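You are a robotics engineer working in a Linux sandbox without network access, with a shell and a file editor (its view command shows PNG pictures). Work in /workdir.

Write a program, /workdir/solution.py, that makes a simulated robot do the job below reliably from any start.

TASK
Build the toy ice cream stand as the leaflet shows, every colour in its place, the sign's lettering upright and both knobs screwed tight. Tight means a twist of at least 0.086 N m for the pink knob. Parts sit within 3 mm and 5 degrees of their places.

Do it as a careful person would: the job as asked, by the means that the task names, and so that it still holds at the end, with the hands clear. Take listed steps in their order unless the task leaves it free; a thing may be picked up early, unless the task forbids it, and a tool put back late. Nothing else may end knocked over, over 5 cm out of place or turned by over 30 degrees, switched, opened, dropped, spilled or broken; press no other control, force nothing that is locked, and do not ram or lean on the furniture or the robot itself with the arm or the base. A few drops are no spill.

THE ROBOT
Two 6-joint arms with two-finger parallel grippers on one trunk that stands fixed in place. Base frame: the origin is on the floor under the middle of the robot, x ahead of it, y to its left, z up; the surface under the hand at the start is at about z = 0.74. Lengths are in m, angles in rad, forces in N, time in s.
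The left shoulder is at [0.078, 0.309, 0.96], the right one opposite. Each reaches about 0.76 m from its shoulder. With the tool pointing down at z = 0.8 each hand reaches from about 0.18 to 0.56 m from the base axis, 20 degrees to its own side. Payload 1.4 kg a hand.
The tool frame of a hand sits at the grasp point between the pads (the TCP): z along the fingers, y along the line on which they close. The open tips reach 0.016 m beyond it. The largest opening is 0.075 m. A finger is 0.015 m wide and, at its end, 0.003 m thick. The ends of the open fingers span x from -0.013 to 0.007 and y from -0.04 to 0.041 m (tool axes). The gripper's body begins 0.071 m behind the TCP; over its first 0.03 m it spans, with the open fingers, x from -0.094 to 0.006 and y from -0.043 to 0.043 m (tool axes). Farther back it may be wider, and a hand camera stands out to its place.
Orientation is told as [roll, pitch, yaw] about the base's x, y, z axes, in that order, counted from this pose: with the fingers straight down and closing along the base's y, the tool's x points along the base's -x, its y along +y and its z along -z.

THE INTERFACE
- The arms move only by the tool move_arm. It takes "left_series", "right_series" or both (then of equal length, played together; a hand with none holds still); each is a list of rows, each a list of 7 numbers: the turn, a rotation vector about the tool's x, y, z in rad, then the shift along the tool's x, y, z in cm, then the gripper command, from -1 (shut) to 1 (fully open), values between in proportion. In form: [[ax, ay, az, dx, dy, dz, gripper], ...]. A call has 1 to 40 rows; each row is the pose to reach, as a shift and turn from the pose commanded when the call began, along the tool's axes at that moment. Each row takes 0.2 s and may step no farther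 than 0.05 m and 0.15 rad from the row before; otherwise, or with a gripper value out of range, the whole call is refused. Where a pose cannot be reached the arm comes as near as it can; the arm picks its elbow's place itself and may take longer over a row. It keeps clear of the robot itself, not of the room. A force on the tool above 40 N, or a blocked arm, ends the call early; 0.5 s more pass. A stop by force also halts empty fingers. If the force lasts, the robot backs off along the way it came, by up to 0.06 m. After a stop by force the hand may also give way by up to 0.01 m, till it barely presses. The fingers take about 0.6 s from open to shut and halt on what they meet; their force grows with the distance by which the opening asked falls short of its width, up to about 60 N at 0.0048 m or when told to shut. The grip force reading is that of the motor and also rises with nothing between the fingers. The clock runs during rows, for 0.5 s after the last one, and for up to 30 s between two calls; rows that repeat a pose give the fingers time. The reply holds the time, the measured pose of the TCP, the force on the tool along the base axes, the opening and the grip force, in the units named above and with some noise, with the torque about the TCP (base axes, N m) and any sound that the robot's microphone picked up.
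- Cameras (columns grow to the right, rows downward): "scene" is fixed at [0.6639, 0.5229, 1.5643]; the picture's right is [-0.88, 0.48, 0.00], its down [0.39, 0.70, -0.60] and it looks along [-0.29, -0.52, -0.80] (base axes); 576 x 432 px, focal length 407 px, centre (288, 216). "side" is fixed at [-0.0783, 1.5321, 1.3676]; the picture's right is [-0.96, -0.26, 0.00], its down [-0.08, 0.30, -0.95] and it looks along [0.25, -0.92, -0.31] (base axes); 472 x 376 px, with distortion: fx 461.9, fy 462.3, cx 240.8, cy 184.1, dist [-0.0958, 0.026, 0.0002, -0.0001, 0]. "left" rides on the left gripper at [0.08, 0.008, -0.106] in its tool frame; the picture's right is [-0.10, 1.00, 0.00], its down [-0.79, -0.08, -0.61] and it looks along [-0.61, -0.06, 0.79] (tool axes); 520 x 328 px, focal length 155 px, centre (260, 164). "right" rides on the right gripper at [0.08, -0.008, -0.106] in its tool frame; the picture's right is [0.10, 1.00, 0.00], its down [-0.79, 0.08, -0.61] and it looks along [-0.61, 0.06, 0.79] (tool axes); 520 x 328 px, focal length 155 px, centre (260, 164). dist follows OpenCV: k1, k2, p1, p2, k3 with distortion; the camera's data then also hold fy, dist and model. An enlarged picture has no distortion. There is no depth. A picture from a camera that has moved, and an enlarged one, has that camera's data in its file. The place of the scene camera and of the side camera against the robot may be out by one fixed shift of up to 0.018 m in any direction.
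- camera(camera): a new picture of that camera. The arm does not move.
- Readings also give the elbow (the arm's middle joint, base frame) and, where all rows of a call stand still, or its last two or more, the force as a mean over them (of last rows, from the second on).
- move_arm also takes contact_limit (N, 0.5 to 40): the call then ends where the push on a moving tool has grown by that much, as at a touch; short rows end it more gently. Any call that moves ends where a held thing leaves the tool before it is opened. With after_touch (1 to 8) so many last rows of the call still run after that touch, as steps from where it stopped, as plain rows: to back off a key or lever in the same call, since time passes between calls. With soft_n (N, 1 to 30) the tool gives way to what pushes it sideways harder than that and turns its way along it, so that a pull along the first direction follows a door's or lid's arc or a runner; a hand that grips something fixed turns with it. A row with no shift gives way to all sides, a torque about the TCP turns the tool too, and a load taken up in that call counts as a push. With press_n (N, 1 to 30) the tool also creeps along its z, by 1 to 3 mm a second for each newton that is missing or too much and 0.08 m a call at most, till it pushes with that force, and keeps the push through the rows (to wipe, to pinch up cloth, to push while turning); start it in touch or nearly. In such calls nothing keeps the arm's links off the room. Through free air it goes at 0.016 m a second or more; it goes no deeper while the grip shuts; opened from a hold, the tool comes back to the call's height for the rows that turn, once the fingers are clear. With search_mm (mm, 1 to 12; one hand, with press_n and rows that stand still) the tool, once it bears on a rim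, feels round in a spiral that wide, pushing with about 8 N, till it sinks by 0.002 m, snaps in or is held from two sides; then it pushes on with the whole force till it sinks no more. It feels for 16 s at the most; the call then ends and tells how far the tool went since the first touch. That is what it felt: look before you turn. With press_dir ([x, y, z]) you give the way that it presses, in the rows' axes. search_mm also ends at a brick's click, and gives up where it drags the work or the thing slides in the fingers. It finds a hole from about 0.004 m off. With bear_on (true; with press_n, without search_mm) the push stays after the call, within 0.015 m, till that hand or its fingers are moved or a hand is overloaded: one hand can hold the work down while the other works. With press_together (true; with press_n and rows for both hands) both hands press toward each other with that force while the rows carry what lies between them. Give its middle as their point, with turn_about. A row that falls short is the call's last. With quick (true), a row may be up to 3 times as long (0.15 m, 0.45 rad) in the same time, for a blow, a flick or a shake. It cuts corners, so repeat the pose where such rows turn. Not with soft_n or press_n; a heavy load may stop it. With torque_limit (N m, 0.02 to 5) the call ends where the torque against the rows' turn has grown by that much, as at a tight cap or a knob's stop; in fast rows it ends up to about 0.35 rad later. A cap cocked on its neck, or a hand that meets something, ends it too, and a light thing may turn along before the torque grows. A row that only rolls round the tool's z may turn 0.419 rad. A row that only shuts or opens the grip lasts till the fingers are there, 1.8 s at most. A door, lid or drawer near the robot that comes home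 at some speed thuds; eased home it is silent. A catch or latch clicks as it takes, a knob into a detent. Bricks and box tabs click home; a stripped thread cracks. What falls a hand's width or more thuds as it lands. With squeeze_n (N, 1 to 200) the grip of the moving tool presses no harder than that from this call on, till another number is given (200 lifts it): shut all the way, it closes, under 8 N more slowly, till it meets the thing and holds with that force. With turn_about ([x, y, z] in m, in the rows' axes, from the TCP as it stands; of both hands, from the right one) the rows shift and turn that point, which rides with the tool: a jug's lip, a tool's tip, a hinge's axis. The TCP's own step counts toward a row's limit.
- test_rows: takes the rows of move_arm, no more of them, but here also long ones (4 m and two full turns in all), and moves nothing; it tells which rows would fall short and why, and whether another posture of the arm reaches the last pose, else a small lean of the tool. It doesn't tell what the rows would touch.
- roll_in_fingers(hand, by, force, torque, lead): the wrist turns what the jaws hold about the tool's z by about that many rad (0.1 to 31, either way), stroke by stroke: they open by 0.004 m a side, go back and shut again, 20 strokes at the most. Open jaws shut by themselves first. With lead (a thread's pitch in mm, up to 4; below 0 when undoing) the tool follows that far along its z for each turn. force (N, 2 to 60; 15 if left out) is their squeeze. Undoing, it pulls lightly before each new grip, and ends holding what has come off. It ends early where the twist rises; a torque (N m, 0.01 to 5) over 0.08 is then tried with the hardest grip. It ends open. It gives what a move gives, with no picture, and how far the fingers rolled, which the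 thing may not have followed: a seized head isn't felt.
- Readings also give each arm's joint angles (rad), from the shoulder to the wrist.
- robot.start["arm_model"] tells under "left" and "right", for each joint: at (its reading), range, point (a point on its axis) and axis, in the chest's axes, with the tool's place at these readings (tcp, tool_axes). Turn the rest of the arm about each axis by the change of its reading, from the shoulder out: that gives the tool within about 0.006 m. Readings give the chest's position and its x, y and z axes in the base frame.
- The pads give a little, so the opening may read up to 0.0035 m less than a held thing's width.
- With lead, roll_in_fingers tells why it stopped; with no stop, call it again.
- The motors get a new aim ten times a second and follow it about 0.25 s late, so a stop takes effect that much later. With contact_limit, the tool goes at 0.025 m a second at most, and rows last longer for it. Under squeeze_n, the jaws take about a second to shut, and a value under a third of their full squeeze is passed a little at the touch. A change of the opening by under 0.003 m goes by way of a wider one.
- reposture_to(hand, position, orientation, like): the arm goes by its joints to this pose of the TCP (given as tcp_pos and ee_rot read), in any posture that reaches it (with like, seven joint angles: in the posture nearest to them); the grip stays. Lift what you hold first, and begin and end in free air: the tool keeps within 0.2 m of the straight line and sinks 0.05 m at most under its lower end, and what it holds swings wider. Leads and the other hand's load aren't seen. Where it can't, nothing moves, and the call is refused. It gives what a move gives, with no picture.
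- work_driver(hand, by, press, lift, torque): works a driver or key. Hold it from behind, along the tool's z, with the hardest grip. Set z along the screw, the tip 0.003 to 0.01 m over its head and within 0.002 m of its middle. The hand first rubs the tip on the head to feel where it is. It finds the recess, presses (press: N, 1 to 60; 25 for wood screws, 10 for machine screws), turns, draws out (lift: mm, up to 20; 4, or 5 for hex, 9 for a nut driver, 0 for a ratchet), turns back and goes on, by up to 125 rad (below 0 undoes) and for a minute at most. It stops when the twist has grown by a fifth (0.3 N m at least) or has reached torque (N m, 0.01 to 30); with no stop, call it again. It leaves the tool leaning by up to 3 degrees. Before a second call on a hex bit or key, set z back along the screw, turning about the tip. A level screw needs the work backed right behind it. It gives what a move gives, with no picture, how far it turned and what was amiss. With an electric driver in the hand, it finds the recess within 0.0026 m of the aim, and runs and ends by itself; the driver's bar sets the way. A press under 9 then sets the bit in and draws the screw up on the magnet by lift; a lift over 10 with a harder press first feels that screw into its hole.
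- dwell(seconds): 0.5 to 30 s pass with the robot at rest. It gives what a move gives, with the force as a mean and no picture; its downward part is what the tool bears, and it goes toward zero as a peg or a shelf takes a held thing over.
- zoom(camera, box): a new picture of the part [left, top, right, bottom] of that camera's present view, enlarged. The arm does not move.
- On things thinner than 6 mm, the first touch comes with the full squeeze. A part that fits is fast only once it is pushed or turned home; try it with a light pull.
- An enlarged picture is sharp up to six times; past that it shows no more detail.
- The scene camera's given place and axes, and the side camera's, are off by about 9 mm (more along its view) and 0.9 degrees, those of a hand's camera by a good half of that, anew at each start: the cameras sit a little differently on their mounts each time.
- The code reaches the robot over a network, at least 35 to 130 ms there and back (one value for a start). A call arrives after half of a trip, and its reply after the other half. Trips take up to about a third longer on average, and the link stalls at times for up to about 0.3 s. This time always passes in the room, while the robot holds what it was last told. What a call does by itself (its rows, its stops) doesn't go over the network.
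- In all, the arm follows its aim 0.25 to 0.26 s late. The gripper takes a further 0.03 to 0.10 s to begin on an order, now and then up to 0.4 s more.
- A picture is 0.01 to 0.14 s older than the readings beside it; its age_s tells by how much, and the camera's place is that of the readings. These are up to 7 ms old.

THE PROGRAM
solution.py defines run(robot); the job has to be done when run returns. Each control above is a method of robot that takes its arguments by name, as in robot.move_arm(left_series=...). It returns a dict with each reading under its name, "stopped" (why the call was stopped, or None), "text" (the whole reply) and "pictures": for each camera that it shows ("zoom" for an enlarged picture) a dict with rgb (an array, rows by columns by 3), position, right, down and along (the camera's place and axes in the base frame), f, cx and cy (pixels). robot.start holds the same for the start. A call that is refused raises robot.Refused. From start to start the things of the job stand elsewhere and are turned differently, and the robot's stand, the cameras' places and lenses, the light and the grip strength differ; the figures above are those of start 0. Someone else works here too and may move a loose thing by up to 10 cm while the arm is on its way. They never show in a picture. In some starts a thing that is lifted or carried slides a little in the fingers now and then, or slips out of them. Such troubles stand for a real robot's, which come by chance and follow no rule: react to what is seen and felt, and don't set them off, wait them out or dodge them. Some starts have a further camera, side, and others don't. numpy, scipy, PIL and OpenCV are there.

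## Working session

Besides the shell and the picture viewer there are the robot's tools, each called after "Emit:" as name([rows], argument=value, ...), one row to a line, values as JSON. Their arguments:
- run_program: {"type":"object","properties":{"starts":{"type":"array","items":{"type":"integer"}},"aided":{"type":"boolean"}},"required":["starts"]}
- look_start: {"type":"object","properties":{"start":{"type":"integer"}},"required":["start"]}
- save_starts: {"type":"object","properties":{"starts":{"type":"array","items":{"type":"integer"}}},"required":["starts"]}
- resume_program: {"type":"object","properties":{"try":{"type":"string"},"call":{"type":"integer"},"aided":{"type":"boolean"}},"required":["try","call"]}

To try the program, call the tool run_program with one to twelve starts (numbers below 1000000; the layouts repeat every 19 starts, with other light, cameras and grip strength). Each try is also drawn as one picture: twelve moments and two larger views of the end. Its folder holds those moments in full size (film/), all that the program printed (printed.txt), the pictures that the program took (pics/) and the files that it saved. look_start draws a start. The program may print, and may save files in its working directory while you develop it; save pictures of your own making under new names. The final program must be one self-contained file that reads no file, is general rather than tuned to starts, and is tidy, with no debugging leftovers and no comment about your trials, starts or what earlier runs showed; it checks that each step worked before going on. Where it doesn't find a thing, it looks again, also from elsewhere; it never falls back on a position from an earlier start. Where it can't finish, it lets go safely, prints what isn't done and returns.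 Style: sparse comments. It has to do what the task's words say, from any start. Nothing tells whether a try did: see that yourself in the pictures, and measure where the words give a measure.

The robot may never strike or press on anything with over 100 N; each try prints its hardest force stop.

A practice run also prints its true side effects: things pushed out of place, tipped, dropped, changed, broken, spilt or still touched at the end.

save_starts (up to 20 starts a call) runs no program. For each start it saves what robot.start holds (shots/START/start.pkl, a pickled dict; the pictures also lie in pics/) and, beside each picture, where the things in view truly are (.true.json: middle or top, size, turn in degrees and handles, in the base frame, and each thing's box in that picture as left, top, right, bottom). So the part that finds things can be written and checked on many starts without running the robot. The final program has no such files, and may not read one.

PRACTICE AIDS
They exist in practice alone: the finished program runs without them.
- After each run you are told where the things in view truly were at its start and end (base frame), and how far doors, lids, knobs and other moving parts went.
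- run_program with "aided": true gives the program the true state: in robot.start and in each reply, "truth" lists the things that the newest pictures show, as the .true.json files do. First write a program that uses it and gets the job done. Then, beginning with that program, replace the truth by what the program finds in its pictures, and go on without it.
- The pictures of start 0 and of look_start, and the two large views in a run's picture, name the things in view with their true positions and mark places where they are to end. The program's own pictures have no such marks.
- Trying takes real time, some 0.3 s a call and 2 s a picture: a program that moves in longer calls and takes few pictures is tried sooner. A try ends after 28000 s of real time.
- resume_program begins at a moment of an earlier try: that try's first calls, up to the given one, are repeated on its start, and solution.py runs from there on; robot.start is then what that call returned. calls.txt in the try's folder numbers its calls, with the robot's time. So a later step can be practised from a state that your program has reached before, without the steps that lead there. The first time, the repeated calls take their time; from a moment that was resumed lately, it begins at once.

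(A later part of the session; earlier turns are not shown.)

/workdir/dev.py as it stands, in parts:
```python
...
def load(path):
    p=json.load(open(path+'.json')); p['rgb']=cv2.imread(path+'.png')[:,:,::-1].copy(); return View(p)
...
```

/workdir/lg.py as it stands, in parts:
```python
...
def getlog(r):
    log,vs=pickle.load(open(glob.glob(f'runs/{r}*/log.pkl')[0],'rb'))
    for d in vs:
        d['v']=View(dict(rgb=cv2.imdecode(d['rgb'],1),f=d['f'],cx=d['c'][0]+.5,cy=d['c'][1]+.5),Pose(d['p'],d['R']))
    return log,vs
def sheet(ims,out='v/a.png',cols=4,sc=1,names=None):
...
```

```bash
cd /workdir; ls; ls src runs; wc -l src/*; cat build.sh; cat src/a_core.py
```

```text
base0.py
build.sh
cal.pkl
dev.py
e1.py
e2.py
e3.py
e4.py
e5.py
e6.py
e7.py
exp.py
kin.py
lg.py
mont.py
pics
runs
shots
solution.py
src
start0
t1.py
v
runs:
002_start3
003_start3
004_start2
004_start8
005_start3
006_start3
007_start3

src:
a_core.py
b_view.py
c_fit.py
x1.py
x_dev.py
  265 src/a_core.py
   68 src/b_view.py
   63 src/c_fit.py
   67 src/x1.py
   28 src/x_dev.py
  491 total
cd /workdir; cat "$@" > solution.py; python3 -c "import ast;ast.parse(open('solution.py').read())"; date
"""Builds the toy ice cream stand: cones, scoops, toppings, posts, sign and knobs."""
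import cv2
import numpy as np
from scipy.spatial.transform import Rotation

TABLE = 0.74
UP = np.array([0.0, 0.0, 1.0])
DOWNWARD = np.diag([-1.0, 1.0, -1.0])
SIDES = ("left", "right")


class Trouble(Exception):
    """A step did not work."""


def mat(v):
    return Rotation.from_rotvec(v).as_matrix()


def vec(R):
    return Rotation.from_matrix(R).as_rotvec()


def rz(a):
    return mat(np.multiply.outer(a, UP))


def unit(v):
    return v / np.maximum(np.linalg.norm(v, axis=-1, keepdims=True), 1e-12)


def skew(v):
    return np.array([[0, -v[2], v[1]], [v[2], 0, -v[0]], [-v[1], v[0], 0]])


def wrap(a, period=2 * np.pi):
    return (a + period / 2) % period - period / 2


def heading(v):
    return np.arctan2(v[..., 1], v[..., 0])


def tool_axes(yaw, tilt):
    """Fingers pointing down, leaning by tilt toward the direction yaw."""
    return rz(yaw) @ mat(np.multiply.outer(tilt, [0.0, -1.0, 0.0])) @ DOWNWARD


def swing(a, b):
    """The least turn that takes the unit vector a to b."""
    c = np.cross(a, b)
    return mat(unit(c) * np.arctan2(np.linalg.norm(c), a @ b))


class Pose:
    def __init__(self, p, R=None):
        self.p = np.array(p, float)
        self.R = np.eye(3) if R is None else R

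    def __call__(self, points):
        return np.asarray(points) @ self.R.T + self.p

    def __mul__(self, other):
        return Pose(self(other.p), self.R @ other.R)

    def inv(self):
        return Pose(-self.p @ self.R, self.R.T)

    def shifted(self, d):
        return Pose(self.p + d, self.R)

    def raised(self, dz):
        return self.shifted(dz * UP)

    def twisted(self, x, about=None):
        """Shifted by x[:3] and turned by x[3:] round a point."""
        about = self.p if about is None else about
        turn = mat(x[3:])
        return Pose(about + turn @ (self.p - about) + x[:3], turn @ self.R)

    def minus(self, other):
        return np.r_[self.p - other.p, vec(self.R @ other.R.T)]

    @property
    def yaw(self):
        return heading(self.R[:, 0])

    @property
    def lean(self):
        return np.arccos(np.clip(self.R[2, 2], -1, 1))


# ---------------------------------------------------------------- arms

class Chain:
    """Nominal kinematics of one arm."""
    OFFSET, UPPER, FORE, LINK, HAND = 0.02, 0.264, (-0.06, 0.245), 0.074, np.array([0.044, 0.0, 0.1662])
    JOINTS = [0, 1, 3, 4, 5, 6]

    def __init__(self, model, chest):
        self.range = np.array(model["range"])[self.JOINTS]
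        self.base = np.array([*model["point"][0][:2], 0.0]) + chest
        self.sign = np.sign(model["axis"][0][2])

    def solve(self, p, R):
        """Joint angles, the margin to the limits, and the places of elbow, forearm end and wrist."""
        wrist = p - R @ self.HAND
        w = wrist - self.base
        azimuth = heading(w)
        out = np.stack([np.cos(azimuth), np.sin(azimuth), 0 * azimuth], -1)
        x, z = R[..., 0], R[..., 2]
        pitch = np.arctan2((z * out).sum(-1), z[..., 2]) % (2 * np.pi)
        q5 = np.arccos(np.clip(self.sign * (z * np.cross(UP, out)).sum(-1), -1, 1))
        sin, cos = np.sin(pitch)[..., None], np.cos(pitch)[..., None]
        e = out * cos - UP * sin
        q6 = self.sign * np.arctan2((np.cross(e, x) * z).sum(-1), (e * x).sum(-1))
        end = wrist - self.LINK * (out * sin + UP * cos)
        r, h = ((end - self.base) * out).sum(-1) - self.OFFSET, end[..., 2] - self.base[2]
        fore = np.hypot(*self.FORE)
        bend = np.arccos(np.clip((r * r + h * h - self.UPPER ** 2 - fore ** 2) / (2 * self.UPPER * fore), -1, 1))
        q2 = np.arctan2(r, h) - np.arctan2(fore * np.sin(bend), self.UPPER + fore * np.cos(bend))
        q3 = bend - np.arctan2(*self.FORE)
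        q = np.stack([self.sign * azimuth, q2, q3, pitch - q2 - q3, q5, q6], -1)
        margin = np.minimum(q - self.range[:, 0], self.range[:, 1] - q).min(-1)
        margin = np.minimum(margin, np.minimum(q3 - 0.5, 1.2 - abs(q5 - np.pi / 2)))
        elbow = self.base + out * (self.OFFSET + self.UPPER * np.sin(q2))[..., None] \
            + UP * self.UPPER * np.cos(q2)[..., None]
        return q, margin, (elbow, end, wrist)

    def links(self, pose):
        """Each joint's point, its link's axes and its own axis."""
        q, _, (elbow, end, wrist) = self.solve(pose.p, pose.R)
        turn = rz(self.sign * q[0])
        R = [np.eye(3), turn] + [turn @ mat([0, a, 0]) for a in np.cumsum(q[1:4])]
        R.append(R[4] @ mat([self.sign * q[4], 0, 0]))
        points = [self.base, self.base + turn[:, 0] * self.OFFSET, elbow, end, wrist, wrist]
        axes = [UP * self.sign] + [turn[:, 1]] * 3 + [R[4][:, 0] * self.sign, pose.R[:, 2] * self.sign]
        return q, list(zip(points, R, axes))


class Bend:
    """Bayesian linear model of how far the hand truly lies from its readings."""
    WAVES, NOISE = 40, np.array([0.0004] * 3 + [0.0013] * 3)

    def __init__(self, chain):
        self.chain = chain
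        rng = np.random.default_rng(0)
        self.wave, self.phase = rng.normal(size=(self.WAVES, 6)), rng.uniform(0, 2 * np.pi, self.WAVES)
        n = self.features(Pose(chain.base + [0.3, 0, -0.1], DOWNWARD), 0.0).shape[1]
        self.mean, self.cov = np.zeros(n), np.eye(n)

    def features(self, pose, play):
        q, links = self.chain.links(pose)
        zero, columns = np.zeros((3, 3)), []
        for i, (point, R, axis) in enumerate(links):
            joint = np.r_[np.cross(axis, pose.p - point), axis][:, None]
            columns += [np.r_[-skew(pose.p - point) @ R, R] * 0.007, np.r_[R, zero] * 0.0015, joint * 0.023]
            if i == 0:
                columns += [joint * play * 0.002, np.r_[np.eye(3), zero] * 0.01]
        waves = np.cos(self.wave @ q + self.phase) * np.sqrt(2 / self.WAVES)
        return np.hstack(columns + [np.r_[pose.R, zero] * 0.006, np.r_[zero, pose.R] * 0.008,
                                    np.kron(np.diag([0.0006] * 3 + [0.004] * 3), waves)])

    def error(self, pose, play):
        return self.features(pose, play) @ self.mean

    def spread(self, pose, play):
        A = self.features(pose, play)
        return A @ self.cov @ A.T + np.diag(self.NOISE ** 2)

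    def learn(self, pose, play, error, information):
        A = self.features(pose, play)
        gain = self.cov @ A.T @ np.linalg.solve(np.eye(6) + information @ self.spread(pose, play), information)
        self.mean = self.mean + gain @ (error - A @ self.mean)
        self.cov = self.cov - gain @ A @ self.cov


def camera_pose(picture):
    axes = np.array([picture["right"], picture["down"], picture["along"]]).T
    return Pose(picture["position"], Rotation.from_matrix(axes).as_matrix())


class Arm:
    """One arm, moved by where its fingers truly are."""

    def __init__(self, robot, side):
        self.robot, self.side = robot, side
        start = robot.start
        self.chain = Chain(start["arm_model"][side], np.array(start["chest position"]))
        self.bend = Bend(self.chain)
        self.play, self.azimuth = 0.0, None
        self.fingers = Pose(np.zeros(3))
        self.grip = 2 * start[side + "_width"] / 0.075 - 1
        self.held = None
        self.note(start)
        self.command = self.read
        self.mount = self.read.inv() * camera_pose(start["pictures"][side])
        self.size = start["pictures"][side]["rgb"].shape[1::-1]
        self.lens = [start["pictures"][side][k] for k in ("f", "cx", "cy")]

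    def note(self, reply):
        side = self.side
        turn = Rotation.from_euler("xyz", reply[side + "_ee_rot"]).as_matrix()
        self.read = Pose(reply[side + "_tcp_pos"], turn @ DOWNWARD)
        self.width, self.force = reply[side + "_width"], np.array(reply[side + "_force"])
        self.reply = reply
        azimuth = self.chain.solve(self.read.p, self.read.R)[0][0]
        if self.azimuth is not None:
            self.play = np.clip(self.play + (azimuth - self.azimuth) / 0.002, -1, 1)
        self.azimuth = azimuth

    def true(self, read):
        return read.twisted(self.bend.error(read, self.play)) * self.fingers

    @property
    def pose(self):
        return self.true(self.read)

    @property
    def aim(self):
        return self.true(self.command)

    def reading_for(self, pose, play=None):
        goal = read = pose * self.fingers.inv()
        for _ in range(3):
            read = goal.twisted(-self.bend.error(read, self.play if play is None else play))
        return read

    def call(self, name, **options):
        reply = getattr(self.robot, name)(**options)
        self.note(reply)
        return reply

    def send(self, reads, **options):
        """Plays poses, given as readings, as the rows of one call."""
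        steps = [self.command.inv() * r for r in reads]
        rows = [[*map(float, vec(s.R)), *map(float, 100 * s.p), float(self.grip)] for s in steps]
        reply = self.call("move_arm", **{self.side + "_series": rows}, **options)
        pushed = "press_n" in options or "soft_n" in options
        self.command = self.read if reply["stopped"] or pushed else reads[-1]
        return reply["stopped"]

    def follow(self, reads, step=0.035, turn=0.12, rest=0, **options):
        rows, last = [], self.command
        for read in reads:
            d = read.minus(last)
            n = int(np.ceil(max(np.linalg.norm(d[:3]) / step, np.linalg.norm(d[3:]) / turn, 1e-6)))
            rows += [last.twisted(d * k / n) for k in range(1, n + 1)]
            last = read
        rows += [last] * rest
        for k in range(0, len(rows), 40):
            stopped = self.send(rows[k:k + 40], **options)
            if stopped:
                return stopped
        return None

    def move(self, *poses, **options):
        return self.follow([self.reading_for(p) for p in poses], **options)

    def nudge(self, shift, turn=(0, 0, 0), about=None, **options):
        return self.follow([self.command.twisted(np.r_[shift, turn], about)], **options)

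    def open_to(self, width, rest=2, **options):
        self.grip = float(np.clip(2 * width / 0.075 - 1, -1, 1))
        return self.send([self.command] * (1 + rest), **options)
```

```bash
cd /workdir; cat src/b_view.py src/c_fit.py src/x_dev.py src/x1.py exp.py lg.py mont.py
```

```text
# ---------------------------------------------------------------- pictures

class View:
    """A picture with its camera's pose in the world."""

    def __init__(self, picture, pose, arm=None):
        self.rgb, self.pose, self.arm = picture["rgb"], pose, arm
        self.f, self.centre = picture["f"], np.array([picture["cx"], picture["cy"]]) - 0.5
        self.size = np.array(self.rgb.shape[1::-1])
        self.blurred = {}
        if arm:
            self.read, self.play, self.width = arm.read, arm.play, arm.width

    def pixels(self, points):
        q = (np.asarray(points) - self.pose.p) @ self.pose.R
        return self.f * q[..., :2] / np.maximum(q[..., 2:], 1e-3) + self.centre

    def rays(self, pixels):
        u = (np.asarray(pixels, float) - self.centre) / self.f
        return np.concatenate([u, np.ones(u.shape[:-1] + (1,))], -1) @ self.pose.R.T

    def at_height(self, pixels, z):
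        d = self.rays(pixels)
        return self.pose.p + d * ((z - self.pose.p[2]) / d[..., 2:])

    def scale(self, point):
        """Pixels to the metre at a point."""
        return self.f / max((point - self.pose.p) @ self.pose.R[:, 2], 1e-3)

    def inside(self, pixels, margin=0):
        return ((pixels >= margin) & (pixels <= self.size - 1 - margin)).all(-1)

    def sample(self, pixels, blur=0.7):
        blur = round(blur * 2) / 2 if blur > 1 else 0.7
        if blur not in self.blurred:
            self.blurred[blur] = cv2.GaussianBlur(self.rgb.astype(np.float32), (0, 0), blur)
        u = np.asarray(pixels, np.float32)
        flat = u.reshape(-1, u.shape[-2] if u.ndim > 2 else 1, 2)
        found = cv2.remap(self.blurred[blur], flat, None, cv2.INTER_LINEAR, borderMode=cv2.BORDER_REPLICATE)
        return found.reshape(*u.shape[:-1], 3)


def zoom_box(pose, lens, size, points, most=6.0):
    """The part of a camera's picture that holds these points."""
    q = pose.inv()(points)
    u = lens[0] * q[:, :2] / np.maximum(q[:, 2:], 0.01) + lens[1:]
    size = np.array(size, float)
    low, high = np.clip(u.min(0), 0, size), np.clip(u.max(0), 0, size)
    span = size * np.clip(((high - low) / size).max(), 1 / most, 1)
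    low = np.clip((low + high - span) / 2, 0, size - span)
    return [int(round(v)) for v in (*low, *(low + span))]


def hand_view(arm, points=None, most=6.0):
    """A new picture from a hand, enlarged to these points."""
    if points is None:
        picture = arm.robot.camera(camera=arm.side)["pictures"][arm.side]
    else:
        box = zoom_box(arm.pose * arm.fingers.inv() * arm.mount, arm.lens, arm.size, points, most)
        picture = arm.robot.zoom(camera=arm.side, box=box)["pictures"]["zoom"]
    arm.read = camera_pose(picture) * arm.mount.inv()
    return View(picture, arm.pose * arm.fingers.inv() * arm.mount, arm)


def cube(centre, radius):
    return centre + radius * np.array([[x, y, z] for x in (-1, 1) for y in (-1, 1) for z in (-1, 1)])


# ---------------------------------------------------------------- fitting outlines

def counter_outline(view, pose):
    """Edges of the counter's top, with image normals that point away from the wood."""
    loops = [(np.array([[-1, -1], [1, -1], [1, 1], [-1, 1]]) * [0.14, 0.068], 0.0, 0.008)]
    a = -np.arange(24) * np.pi / 12
    loops += [(np.c_[x + 0.0166 * np.cos(a), -0.0285 + 0.0166 * np.sin(a)], -0.0005, 0.005) for x in (-.07, 0, .07)]
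    loops += [(np.array([[-1, -1], [-1, 1], [1, 1], [1, -1]]) * 0.0098 + [x, .0445], -0.0005, 0.005) for x in (-.118, .118)]
    points, along = [], []
    for corners, z, gap in loops:
        for a, b in zip(corners, np.roll(corners, -1, 0)):
            n = max(1, round(np.linalg.norm(b - a) / gap))
            points.append(np.c_[a + np.outer((np.arange(n) + 0.5) / n, b - a), np.full(n, z)])
            along.append(np.tile([*unit(b - a), 0], (n, 1)))
    points = pose(np.vstack(points))
    t = unit(view.pixels(points + 1e-4 * np.vstack(along) @ pose.R.T) - view.pixels(points))
    return points, np.c_[-t[:, 1], t[:, 0]]


def trace(view, points, normals, reach):
    u = view.pixels(points)
    s = np.linspace(-reach, reach, 41)
    line = u[:, None] + s[None, :, None] * normals[:, None]
    t = np.c_[-normals[:, 1], normals[:, 0]][:, None]
    colour = sum(view.sample(line + k * t, reach / 12) for k in (-1.5, 0, 1.5)) / 3
    score = -np.gradient(colour, s, axis=1) @ [1, 1, -1]
    k = (score * np.exp(-0.5 * (s / reach) ** 2))[:, 1:-1].argmax(1) + 1
    i = np.arange(len(k))
    a, b, c = score[i, k - 1], score[i, k], score[i, k + 1]
    d = s[k] + np.clip(0.5 * (a - c) / np.minimum(a - 2 * b + c, -1e-6), -1, 1) * (s[1] - s[0])
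    outside = view.sample(u + normals * (d + 3)[:, None])
    return d, view.inside(u, reach) & (b > 3) & (outside.max(1) > 35)


def fit(view, outline, pose, reaches):
    for reach in reaches:
        points, normals = outline(view, pose)
        d, ok = trace(view, points, normals, reach)
        points, normals, d = points[ok], normals[ok], d[ok]
        u = view.pixels(points)
        g = np.stack([((view.pixels(points + 1e-5 * e) - u) * normals).sum(1) for e in np.eye(3)], 1) / 1e-5
        J = np.c_[g, np.cross(points - pose.p, g)]
        x = np.zeros(6)
        for k in range(12):
            w = 1 / (1 + ((d - J @ x) / (reach / 6)) ** 2)
            H = J.T @ (J * w[:, None])
            x = np.linalg.solve(H + np.eye(6) * 1e3, J.T @ (w * d))
        pose = pose.twisted(x)
    return pose, H / 4, (len(d), np.median(abs(d - J @ x)))


def calibrate(arm, counter):
    view = hand_view(arm, counter(cube(np.zeros(3), 1) * [0.155, 0.085, 0.005]))
    sd = np.sqrt(np.diag(arm.bend.spread(view.read, view.play))[:3].sum())
    seen, H, quality = fit(view, counter_outline, counter, [r for r in (50, 40, 30, 20, 12, 8, 5, 3, 3) if r < 13 or r < 4000 * sd])
    hand = counter * seen.inv() * arm.pose * arm.fingers.inv()
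    A = np.eye(6)
    A[:3, 3:] = -skew(counter.p - hand.p)
    before = arm.pose
    arm.bend.learn(view.read, view.play, hand.minus(view.read), A.T @ H @ A)
    arm.robot.say('cal', arm.side, quality, arm.pose.minus(before) * 1000)


import pickle, time, sys
class Spy:
    """Logs every call."""
    def __init__(s, robot):
        s.r = robot; s.start = robot.start; s.Refused = robot.Refused; s.log = []; s.truth = robot.start.get('truth'); s.n = 0; s.t = 0; s.views = []
        s.f = open('dbg.txt', 'w')
    def __getattr__(s, name):
        def f(**k):
            r = getattr(s.r, name)(**k); s.n += 1
            s.t = r.get('time_s', s.t)
            if r.get('truth'): s.truth = r['truth']
            s.log.append((name, k, {a: b for a, b in r.items() if a != 'pictures'}, {c: {x: y for x, y in p.items() if x != 'rgb'} for c, p in r['pictures'].items()}))
            return r
        return f
    def say(s, *a):
        np.set_printoptions(precision=4, suppress=True, linewidth=200)
        print(f'[{s.n} {s.t}]', *a, file=s.f, flush=True)
    def keep(s, name, view, **k):
        pass
        s.views.append(dict(name=name, n=s.n, rgb=cv2.imencode('.png', view.rgb)[1], p=view.pose.p, R=view.pose.R, f=view.f, c=view.centre, truth=s.truth, **k))
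    def save(s):
        pickle.dump((s.log, getattr(s, 'views', [])), open('log.pkl', 'wb'))
    def thing(s, name, near=None):
        t = [x for x in s.truth if name in x['name']]
        if near is not None: t.sort(key=lambda x: np.linalg.norm(np.array(x['centre'])[:2] - np.array(near)[:2]))
        return t[0] if t else None
D=np.radians
def setup(robot, sides=SIDES):
    arms={s:Arm(robot,s) for s in SIDES}
    c=robot.thing('counter'); counter=Pose([*c['centre'][:2],.776],rz(D(c['yaw'])))
    for s,a in arms.items():
        sg=-a.chain.sign; a.park=Pose([.27,.43*sg,.98],tool_axes(0,0)); a.move(a.park)
    for s in sides:
        a=arms[s]; sg=-a.chain.sign
        for p,yaw,tilt in (([.3,.15,.95],-10,5),([.33,.06,.88],-40,20),([.4,.1,.9],-20,30),([.36,.0,.87],-10,10),([.3,.17,.9],-60,25)):
            a.move(Pose([p[0],p[1]*sg+(counter.p[1] if sg>0 else 0),p[2]],tool_axes(D(yaw*sg),D(tilt))),rest=1); calibrate(a,counter)
        a.move(a.park)
    return arms,counter
def find_fingers(arm):
    tips = np.array([[0.004, s * (arm.width / 2 + 0.00175), 0.016] for s in (-1, 1)])
    view = hand_view(arm, arm.pose(cube(tips.mean(0), 1) * 0 + tips.mean(0) + cube(np.zeros(3), 1) * [0.01, 0.05, 0.012]))
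    grey = view.rgb.max(2)
    dark = cv2.morphologyEx((grey < 0.45 * np.percentile(grey, 70)).astype(np.uint8), cv2.MORPH_OPEN, np.ones((3, 3)))
    n, labels = cv2.connectedComponents(dark)
    found = []
    for tip in tips:
        u = view.pixels(arm.pose(tip + [0, np.sign(tip[1]) * 0.008, -0.04]))
        u = np.clip(u, 0, view.size - 1).astype(int)
        rows, columns = np.nonzero(labels == labels[u[1], u[0]])
        found.append([columns[rows <= rows.min() + 3].mean(), rows.min() - 0.5])
    rays = unit(view.rays(found) @ arm.pose.R)
    k = np.linalg.lstsq(np.c_[-rays[0], rays[1]], tips[1] - tips[0], rcond=None)[0]
    arm.fingers = Pose(arm.mount.p + (rays * k[:, None] - tips).mean(0))
    arm.robot.say('fingers', arm.side, arm.fingers.p * 1000, found)
def setup2(robot):
    arms,counter=setup(robot)
    for a in arms.values():
        a.move(Pose(counter([0,-.015,.11]),tool_axes(0,0)));a.move(Pose(counter([0,.0,.03]),tool_axes(0,D(10))),rest=1); find_fingers(a); a.move(a.pose.raised(.1),a.park)
    return arms,counter
def state(robot,nm,near):
    t=robot.thing(nm,near); return t and (t['centre'],t['yaw'],t['tilt'])
def settle(a,P,n=3,tol=.0005):
    for k in range(n):
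        e=P.minus(a.pose)
        if np.linalg.norm(e[:3])<tol: break
        a.nudge(e[:3],e[3:]*.5)
def pick(robot,a,nm,near,zg,tilt,yaw=None,w=.07,sq=25,c=None,up=.93):
    c=np.array(robot.thing(nm,near)['centre'] if c is None else c); yaw=heading(c-a.chain.base) if yaw is None else yaw
    P=Pose([c[0],c[1],TABLE+zg],tool_axes(yaw,D(tilt))); a.grip=2*w/.075-1
    a.move(P.raised(up-P.p[2]),P.raised(.03)); a.move(P,step=.015); settle(a,P)
    a.open_to(0,squeeze_n=sq)
    a.inhand=a.pose.inv()*Pose([c[0],c[1],TABLE]); a.tilt=tilt; a.inhand.p[1]=(a.inhand.R@[0,0,zg])[1]*-1
    robot.say('picked',nm,a.width,a.reply[a.side+'_gripper_force'],a.pose.minus(P)*1000)
    a.move(P.raised(up-P.p[2])); robot.keep('held '+nm,hand_view(a,cube(a.pose.p,.035)),tool=(a.pose.p,a.pose.R),width=a.width)
    robot.say(' lifted',state(robot,nm,a.pose.p),'pred',(a.pose*a.inhand).p)
    return P
def over(a,p,yaw=None):
    yaw=heading(p-a.chain.base) if yaw is None else yaw
    R=tool_axes(yaw,D(a.tilt)); R=swing((R@a.inhand.R)[:,2],UP)@R
    return Pose(p-R@a.inhand.p,R)
def trial(robot,a,nm,seat,clear,offs,yaw=None,limit=10):
    for k,off in enumerate(offs):
        P=over(a,seat+np.r_[off,0]/1000,yaw)
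        if k==0: a.move(P.raised(max(.93-P.p[2],clear+.02)))
        a.move(P.raised(clear+.012)); a.move(P.raised(clear+.004)); settle(a,P.raised(clear+.004))
        if k==0 or k==len(offs)-1: robot.keep('hover '+nm,hand_view(a,cube(seat+[0,0,.02],.04)),tool=(a.pose.p,a.pose.R),width=a.width)
        s=a.nudge([0,0,-clear-.014],contact_limit=limit)
        robot.say(nm,'off',off,'stop',bool(s),'rest mm',((a.pose*a.inhand).p-seat)*1000,'F',a.force,state(robot,nm,seat),[l for l in a.reply['text'].split('\n') if 'sound' in l or 'click' in l or 'heard' in l])
        if k<len(offs)-1:
            s=a.nudge([0,0,clear+.006],contact_limit=12); robot.say('   up',s and s[:90],a.force,state(robot,nm,seat),a.width)
            if s: break
def leave(robot,a,nm,seat):
    a.open_to(a.width+.014); a.nudge([0,0,.06]); robot.say('  left',state(robot,nm,seat),'seat',seat,state(robot,'counter',seat)); a.move(a.pose.raised(max(0,.95-a.pose.p[2])))
def run(robot):
    robot=Spy(robot)
    try: go(robot)
    finally: robot.save()
def go(robot):
    arms,counter=setup2(robot)
    L,R=arms['left'],arms['right']
    R.move(Pose([.33,-.15,.95],tool_axes(0,D(20))))
    pick(robot,R,'cone',[.56,-.23],.048,25,up=.86)
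    seat=counter([.07,-.0285,-.02])
    trial(robot,R,'cone',seat,.02,[[3.5,0],[0,2.5],[-2.5,0],[0,-1.5],[0,0],[0,0]])
    leave(robot,R,'cone',seat)
    z=robot.thing('cone',seat)['foot_top_z'][0]; robot.say(z)
    pick(robot,R,'pink toy',None,.017,20)
    seat=np.r_[seat[:2],z+.056]
    trial(robot,R,'pink toy',seat,.012,[[3.5,0],[0,2.5],[-2.5,0],[0,-1.5],[1.5,0],[0,0],[0,0]])
    leave(robot,R,'pink toy',seat)
    z=robot.thing('pink toy',seat)['foot_top_z'][0]; robot.say(z)
    pick(robot,R,'brown toy',None,.017,20)
    seat=np.r_[seat[:2],z+.034]
    trial(robot,R,'brown toy',seat,.012,[[0,2.5],[-1.5,0],[0,0]])
    leave(robot,R,'brown toy',seat)
    z=robot.thing('brown toy',seat)['foot_top_z'][0]; robot.say(z)
    R.move(Pose([.5,-.1,.97],tool_axes(D(20),D(30))))
    pick(robot,R,'cherry',None,.016,32,w=.05,up=.97,yaw=D(0))
    seat=np.r_[seat[:2],z+.034]
    trial(robot,R,'cherry',seat,.012,[[0,2.5],[-2.5,0],[1.5,0],[0,0]])
    leave(robot,R,'cherry',seat)
    robot.say(robot.thing('cherry',seat))
    R.move(R.park)
import glob,pickle,sys
for f in sorted(glob.glob('src/[a-w]_*.py')): exec(open(f).read())
np.set_printoptions(precision=4,suppress=True,linewidth=200)
def getlog(r):
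    log,vs=pickle.load(open(glob.glob(f'runs/{r}*/log.pkl')[0],'rb'))
    for d in vs:
        d['v']=View(dict(rgb=cv2.imdecode(d['rgb'],1),f=d['f'],cx=d['c'][0]+.5,cy=d['c'][1]+.5),Pose(d['p'],d['R']))
    return log,vs
def sheet(ims,out='v/a.png',cols=4,sc=1,names=None):
    ims=[cv2.resize(i,None,fx=sc,fy=sc,interpolation=cv2.INTER_AREA) for i in ims]
    h=max(i.shape[0] for i in ims);w=max(i.shape[1] for i in ims);cols=min(cols,len(ims))
    M=np.zeros((-(-len(ims)//cols)*h,cols*w,3),np.uint8)
    for k,i in enumerate(ims):
        i=i.copy()
        if names: cv2.putText(i,str(names[k]),(3,14),0,0.5,(255,255,0),1)
        M[k//cols*h:k//cols*h+i.shape[0],k%cols*w:k%cols*w+i.shape[1]]=i
    cv2.imwrite(out,M[:,:,::-1])
def dots(im,u,c=(0,255,0),r=.8):
    for p in u: cv2.circle(im,tuple(np.int32(np.clip(p,-3000,3000)*16)),int(r*16),c,-1,16,4)
    return im
import sys,cv2,numpy as np
out=sys.argv[1]; cols=int(sys.argv[2]); sc=float(sys.argv[3])
ims=[]
for f in sys.argv[4:]:
    im=cv2.imread(f)
    im=cv2.resize(im,None,fx=sc,fy=sc,interpolation=cv2.INTER_CUBIC if sc>1 else cv2.INTER_AREA)
    cv2.putText(im,f.split('/')[-1][:-4],(3,14),0,0.5,(0,255,255),1)
    ims.append(im)
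h=max(i.shape[0] for i in ims);w=max(i.shape[1] for i in ims)
rows=-(-len(ims)//cols)
M=np.zeros((rows*h,cols*w,3),np.uint8)
for k,i in enumerate(ims):
    M[k//cols*h:k//cols*h+i.shape[0],k%cols*w:k%cols*w+i.shape[1]]=i
cv2.imwrite(out,M)
```

View /workdir/start0/pics/000_scene.png

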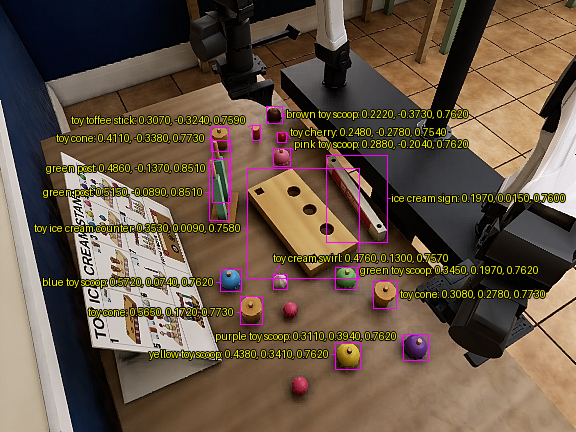

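```bash
cd /workdir; ls runs/007_start3 runs/007_start3/pics | head -60; cat shots/3/pics/000_scene.true.json | python3 -c "
import json,sys
d=json.load(sys.stdin)
print(d.keys() if isinstance(d,dict) else type(d))
for t in (d['things'] if isinstance(d,dict) else d): print(t)
"; python3 - <<'E'
exec(open('lg.py').read())
log,vs=getlog('006')
print([(i,d['name']) for i,d in enumerate(vs)])
sheet([d['v'].rgb for d in vs[:16]],'v/a.png',4,.75,[d['name'] for d in vs])
E
```

```text
runs/007_start3:
calls.txt
dbg.txt
film
film.png
log.pkl
pics
printed.txt
solution.py

runs/007_start3/pics:
000_left.json
000_left.png
000_right.json
000_right.png
000_scene.json
000_scene.png
000_side.json
000_side.png
005_zoom.json
005_zoom.png
007_zoom.json
007_zoom.png
009_zoom.json
009_zoom.png
012_zoom.json
012_zoom.png
014_zoom.json
014_zoom.png
018_zoom.json
018_zoom.png
020_zoom.json
020_zoom.png
023_zoom.json
023_zoom.png
025_zoom.json
025_zoom.png
027_zoom.json
027_zoom.png
032_zoom.json
032_zoom.png
037_zoom.json
037_zoom.png
050_zoom.json
050_zoom.png
058_zoom.json
058_zoom.png
098_zoom.json
098_zoom.png
113_zoom.json
113_zoom.png
120_zoom.json
120_zoom.png
168_zoom.json
168_zoom.png
182_zoom.json
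182_zoom.png
190_zoom.json
190_zoom.png
206_zoom.json
dict_keys(['time_s', 'things'])
{'name': 'toy ice cream counter', 'centre': [0.412, -0.059, 0.758], 'size': [0.28, 0.136, 0.036], 'yaw': -86.0, 'tilt': 0, 'foot_top_z': [0.74, 0.776], 'box': [263, 150, 397, 266]}
{'name': 'toy cone', 'centre': [0.278, 0.219, 0.773], 'size': [0.044, 0.044, 0.067], 'yaw': -162.0, 'tilt': 0, 'foot_top_z': [0.74, 0.807], 'box': [205, 124, 226, 154]}
{'name': 'pink toy scoop', 'centre': [0.334, -0.287, 0.762], 'size': [0.046, 0.045, 0.045], 'yaw': -108.0, 'tilt': 0, 'foot_top_z': [0.74, 0.785], 'box': [327, 284, 356, 315]}
{'name': 'brown toy scoop', 'centre': [0.34, -0.456, 0.762], 'size': [0.046, 0.045, 0.045], 'yaw': 70.0, 'tilt': 0, 'foot_top_z': [0.74, 0.785], 'box': [382, 366, 416, 402]}
{'name': 'toy cream swirl', 'centre': [0.604, 0.268, 0.757], 'size': [0.03, 0.029, 0.035], 'yaw': 2.0, 'tilt': 0, 'foot_top_z': [0.74, 0.775]}
{'name': 'toy cone', 'centre': [0.56, -0.23, 0.773], 'size': [0.044, 0.044, 0.067], 'yaw': 120.0, 'tilt': 0, 'foot_top_z': [0.74, 0.807], 'box': [429, 215, 448, 252]}
{'name': 'yellow toy scoop', 'centre': [0.44, 0.191, 0.762], 'size': [0.046, 0.045, 0.045], 'yaw': 15.0, 'tilt': 0, 'foot_top_z': [0.74, 0.785], 'box': [278, 124, 296, 146]}
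{'name': 'green toy scoop', 'centre': [0.34, 0.3, 0.762], 'size': [0.046, 0.045, 0.045], 'yaw': 9.0, 'tilt': 0, 'foot_top_z': [0.74, 0.785], 'box': [222, 109, 243, 131]}
{'name': 'toy cherry', 'centre': [0.596, -0.099, 0.754], 'size': [0.028, 0.028, 0.027], 'yaw': -16.0, 'tilt': 0, 'foot_top_z': [0.74, 0.767], 'box': [410, 187, 424, 202]}
{'name': 'toy cone', 'centre': [0.279, 0.132, 0.773], 'size': [0.044, 0.044, 0.067], 'yaw': -43.0, 'tilt': 0, 'foot_top_z': [0.74, 0.807], 'box': [218, 144, 239, 176]}
{'name': 'blue toy scoop', 'centre': [0.499, -0.457, 0.762], 'size': [0.046, 0.045, 0.045], 'yaw': -24.0, 'tilt': 0, 'foot_top_z': [0.74, 0.785], 'box': [474, 332, 508, 365]}
{'name': 'purple toy scoop', 'centre': [0.433, 0.276, 0.762], 'size': [0.046, 0.045, 0.045], 'yaw': 40.0, 'tilt': 0, 'foot_top_z': [0.74, 0.785], 'box': [262, 107, 283, 128]}
{'name': 'toy toffee stick', 'centre': [0.222, -0.087, 0.759], 'size': [0.023, 0.023, 0.038], 'yaw': 156.0, 'tilt': 0, 'foot_top_z': [0.74, 0.778], 'box': [230, 225, 244, 248]}
{'name': 'green post', 'centre': [0.508, -0.308, 0.851], 'size': [0.018, 0.018, 0.212], 'yaw': -86.0, 'tilt': 0, 'foot_top_z': [0.745, 0.957], 'box': [433, 180, 468, 281]}
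{'name': 'green post', 'centre': [0.512, -0.364, 0.851], 'size': [0.018, 0.018, 0.212], 'yaw': -86.0, 'tilt': 0, 'foot_top_z': [0.745, 0.957], 'box': [455, 202, 495, 304]}
{'name': 'ice cream sign', 'centre': [0.274, -0.077, 0.76], 'size': [0.27, 0.022, 0.04], 'yaw': -90.0, 'tilt': 0, 'foot_top_z': [0.74, 0.78], 'box': [233, 175, 296, 285]}
[(0, 'scene counter'), (1, 'pink toy'), (2, 'pink toy'), (3, 'toffee'), (4, 'toffee'), (5, 'cherry'), (6, 'cherry'), (7, 'cone'), (8, 'cone'), (9, 'green toy'), (10, 'green toy'), (11, 'swirl'), (12, 'swirl'), (13, 'yellow'), (14, 'yellow'), (15, 'fing'), (16, 'fing'), (17, 'fing'), (18, 'fing'), (19, 'full'), (20, 'hand'), (21, 'hand side'), (22, 'hand90'), (23, 'hand90 side'), (24, 'touch')]
```

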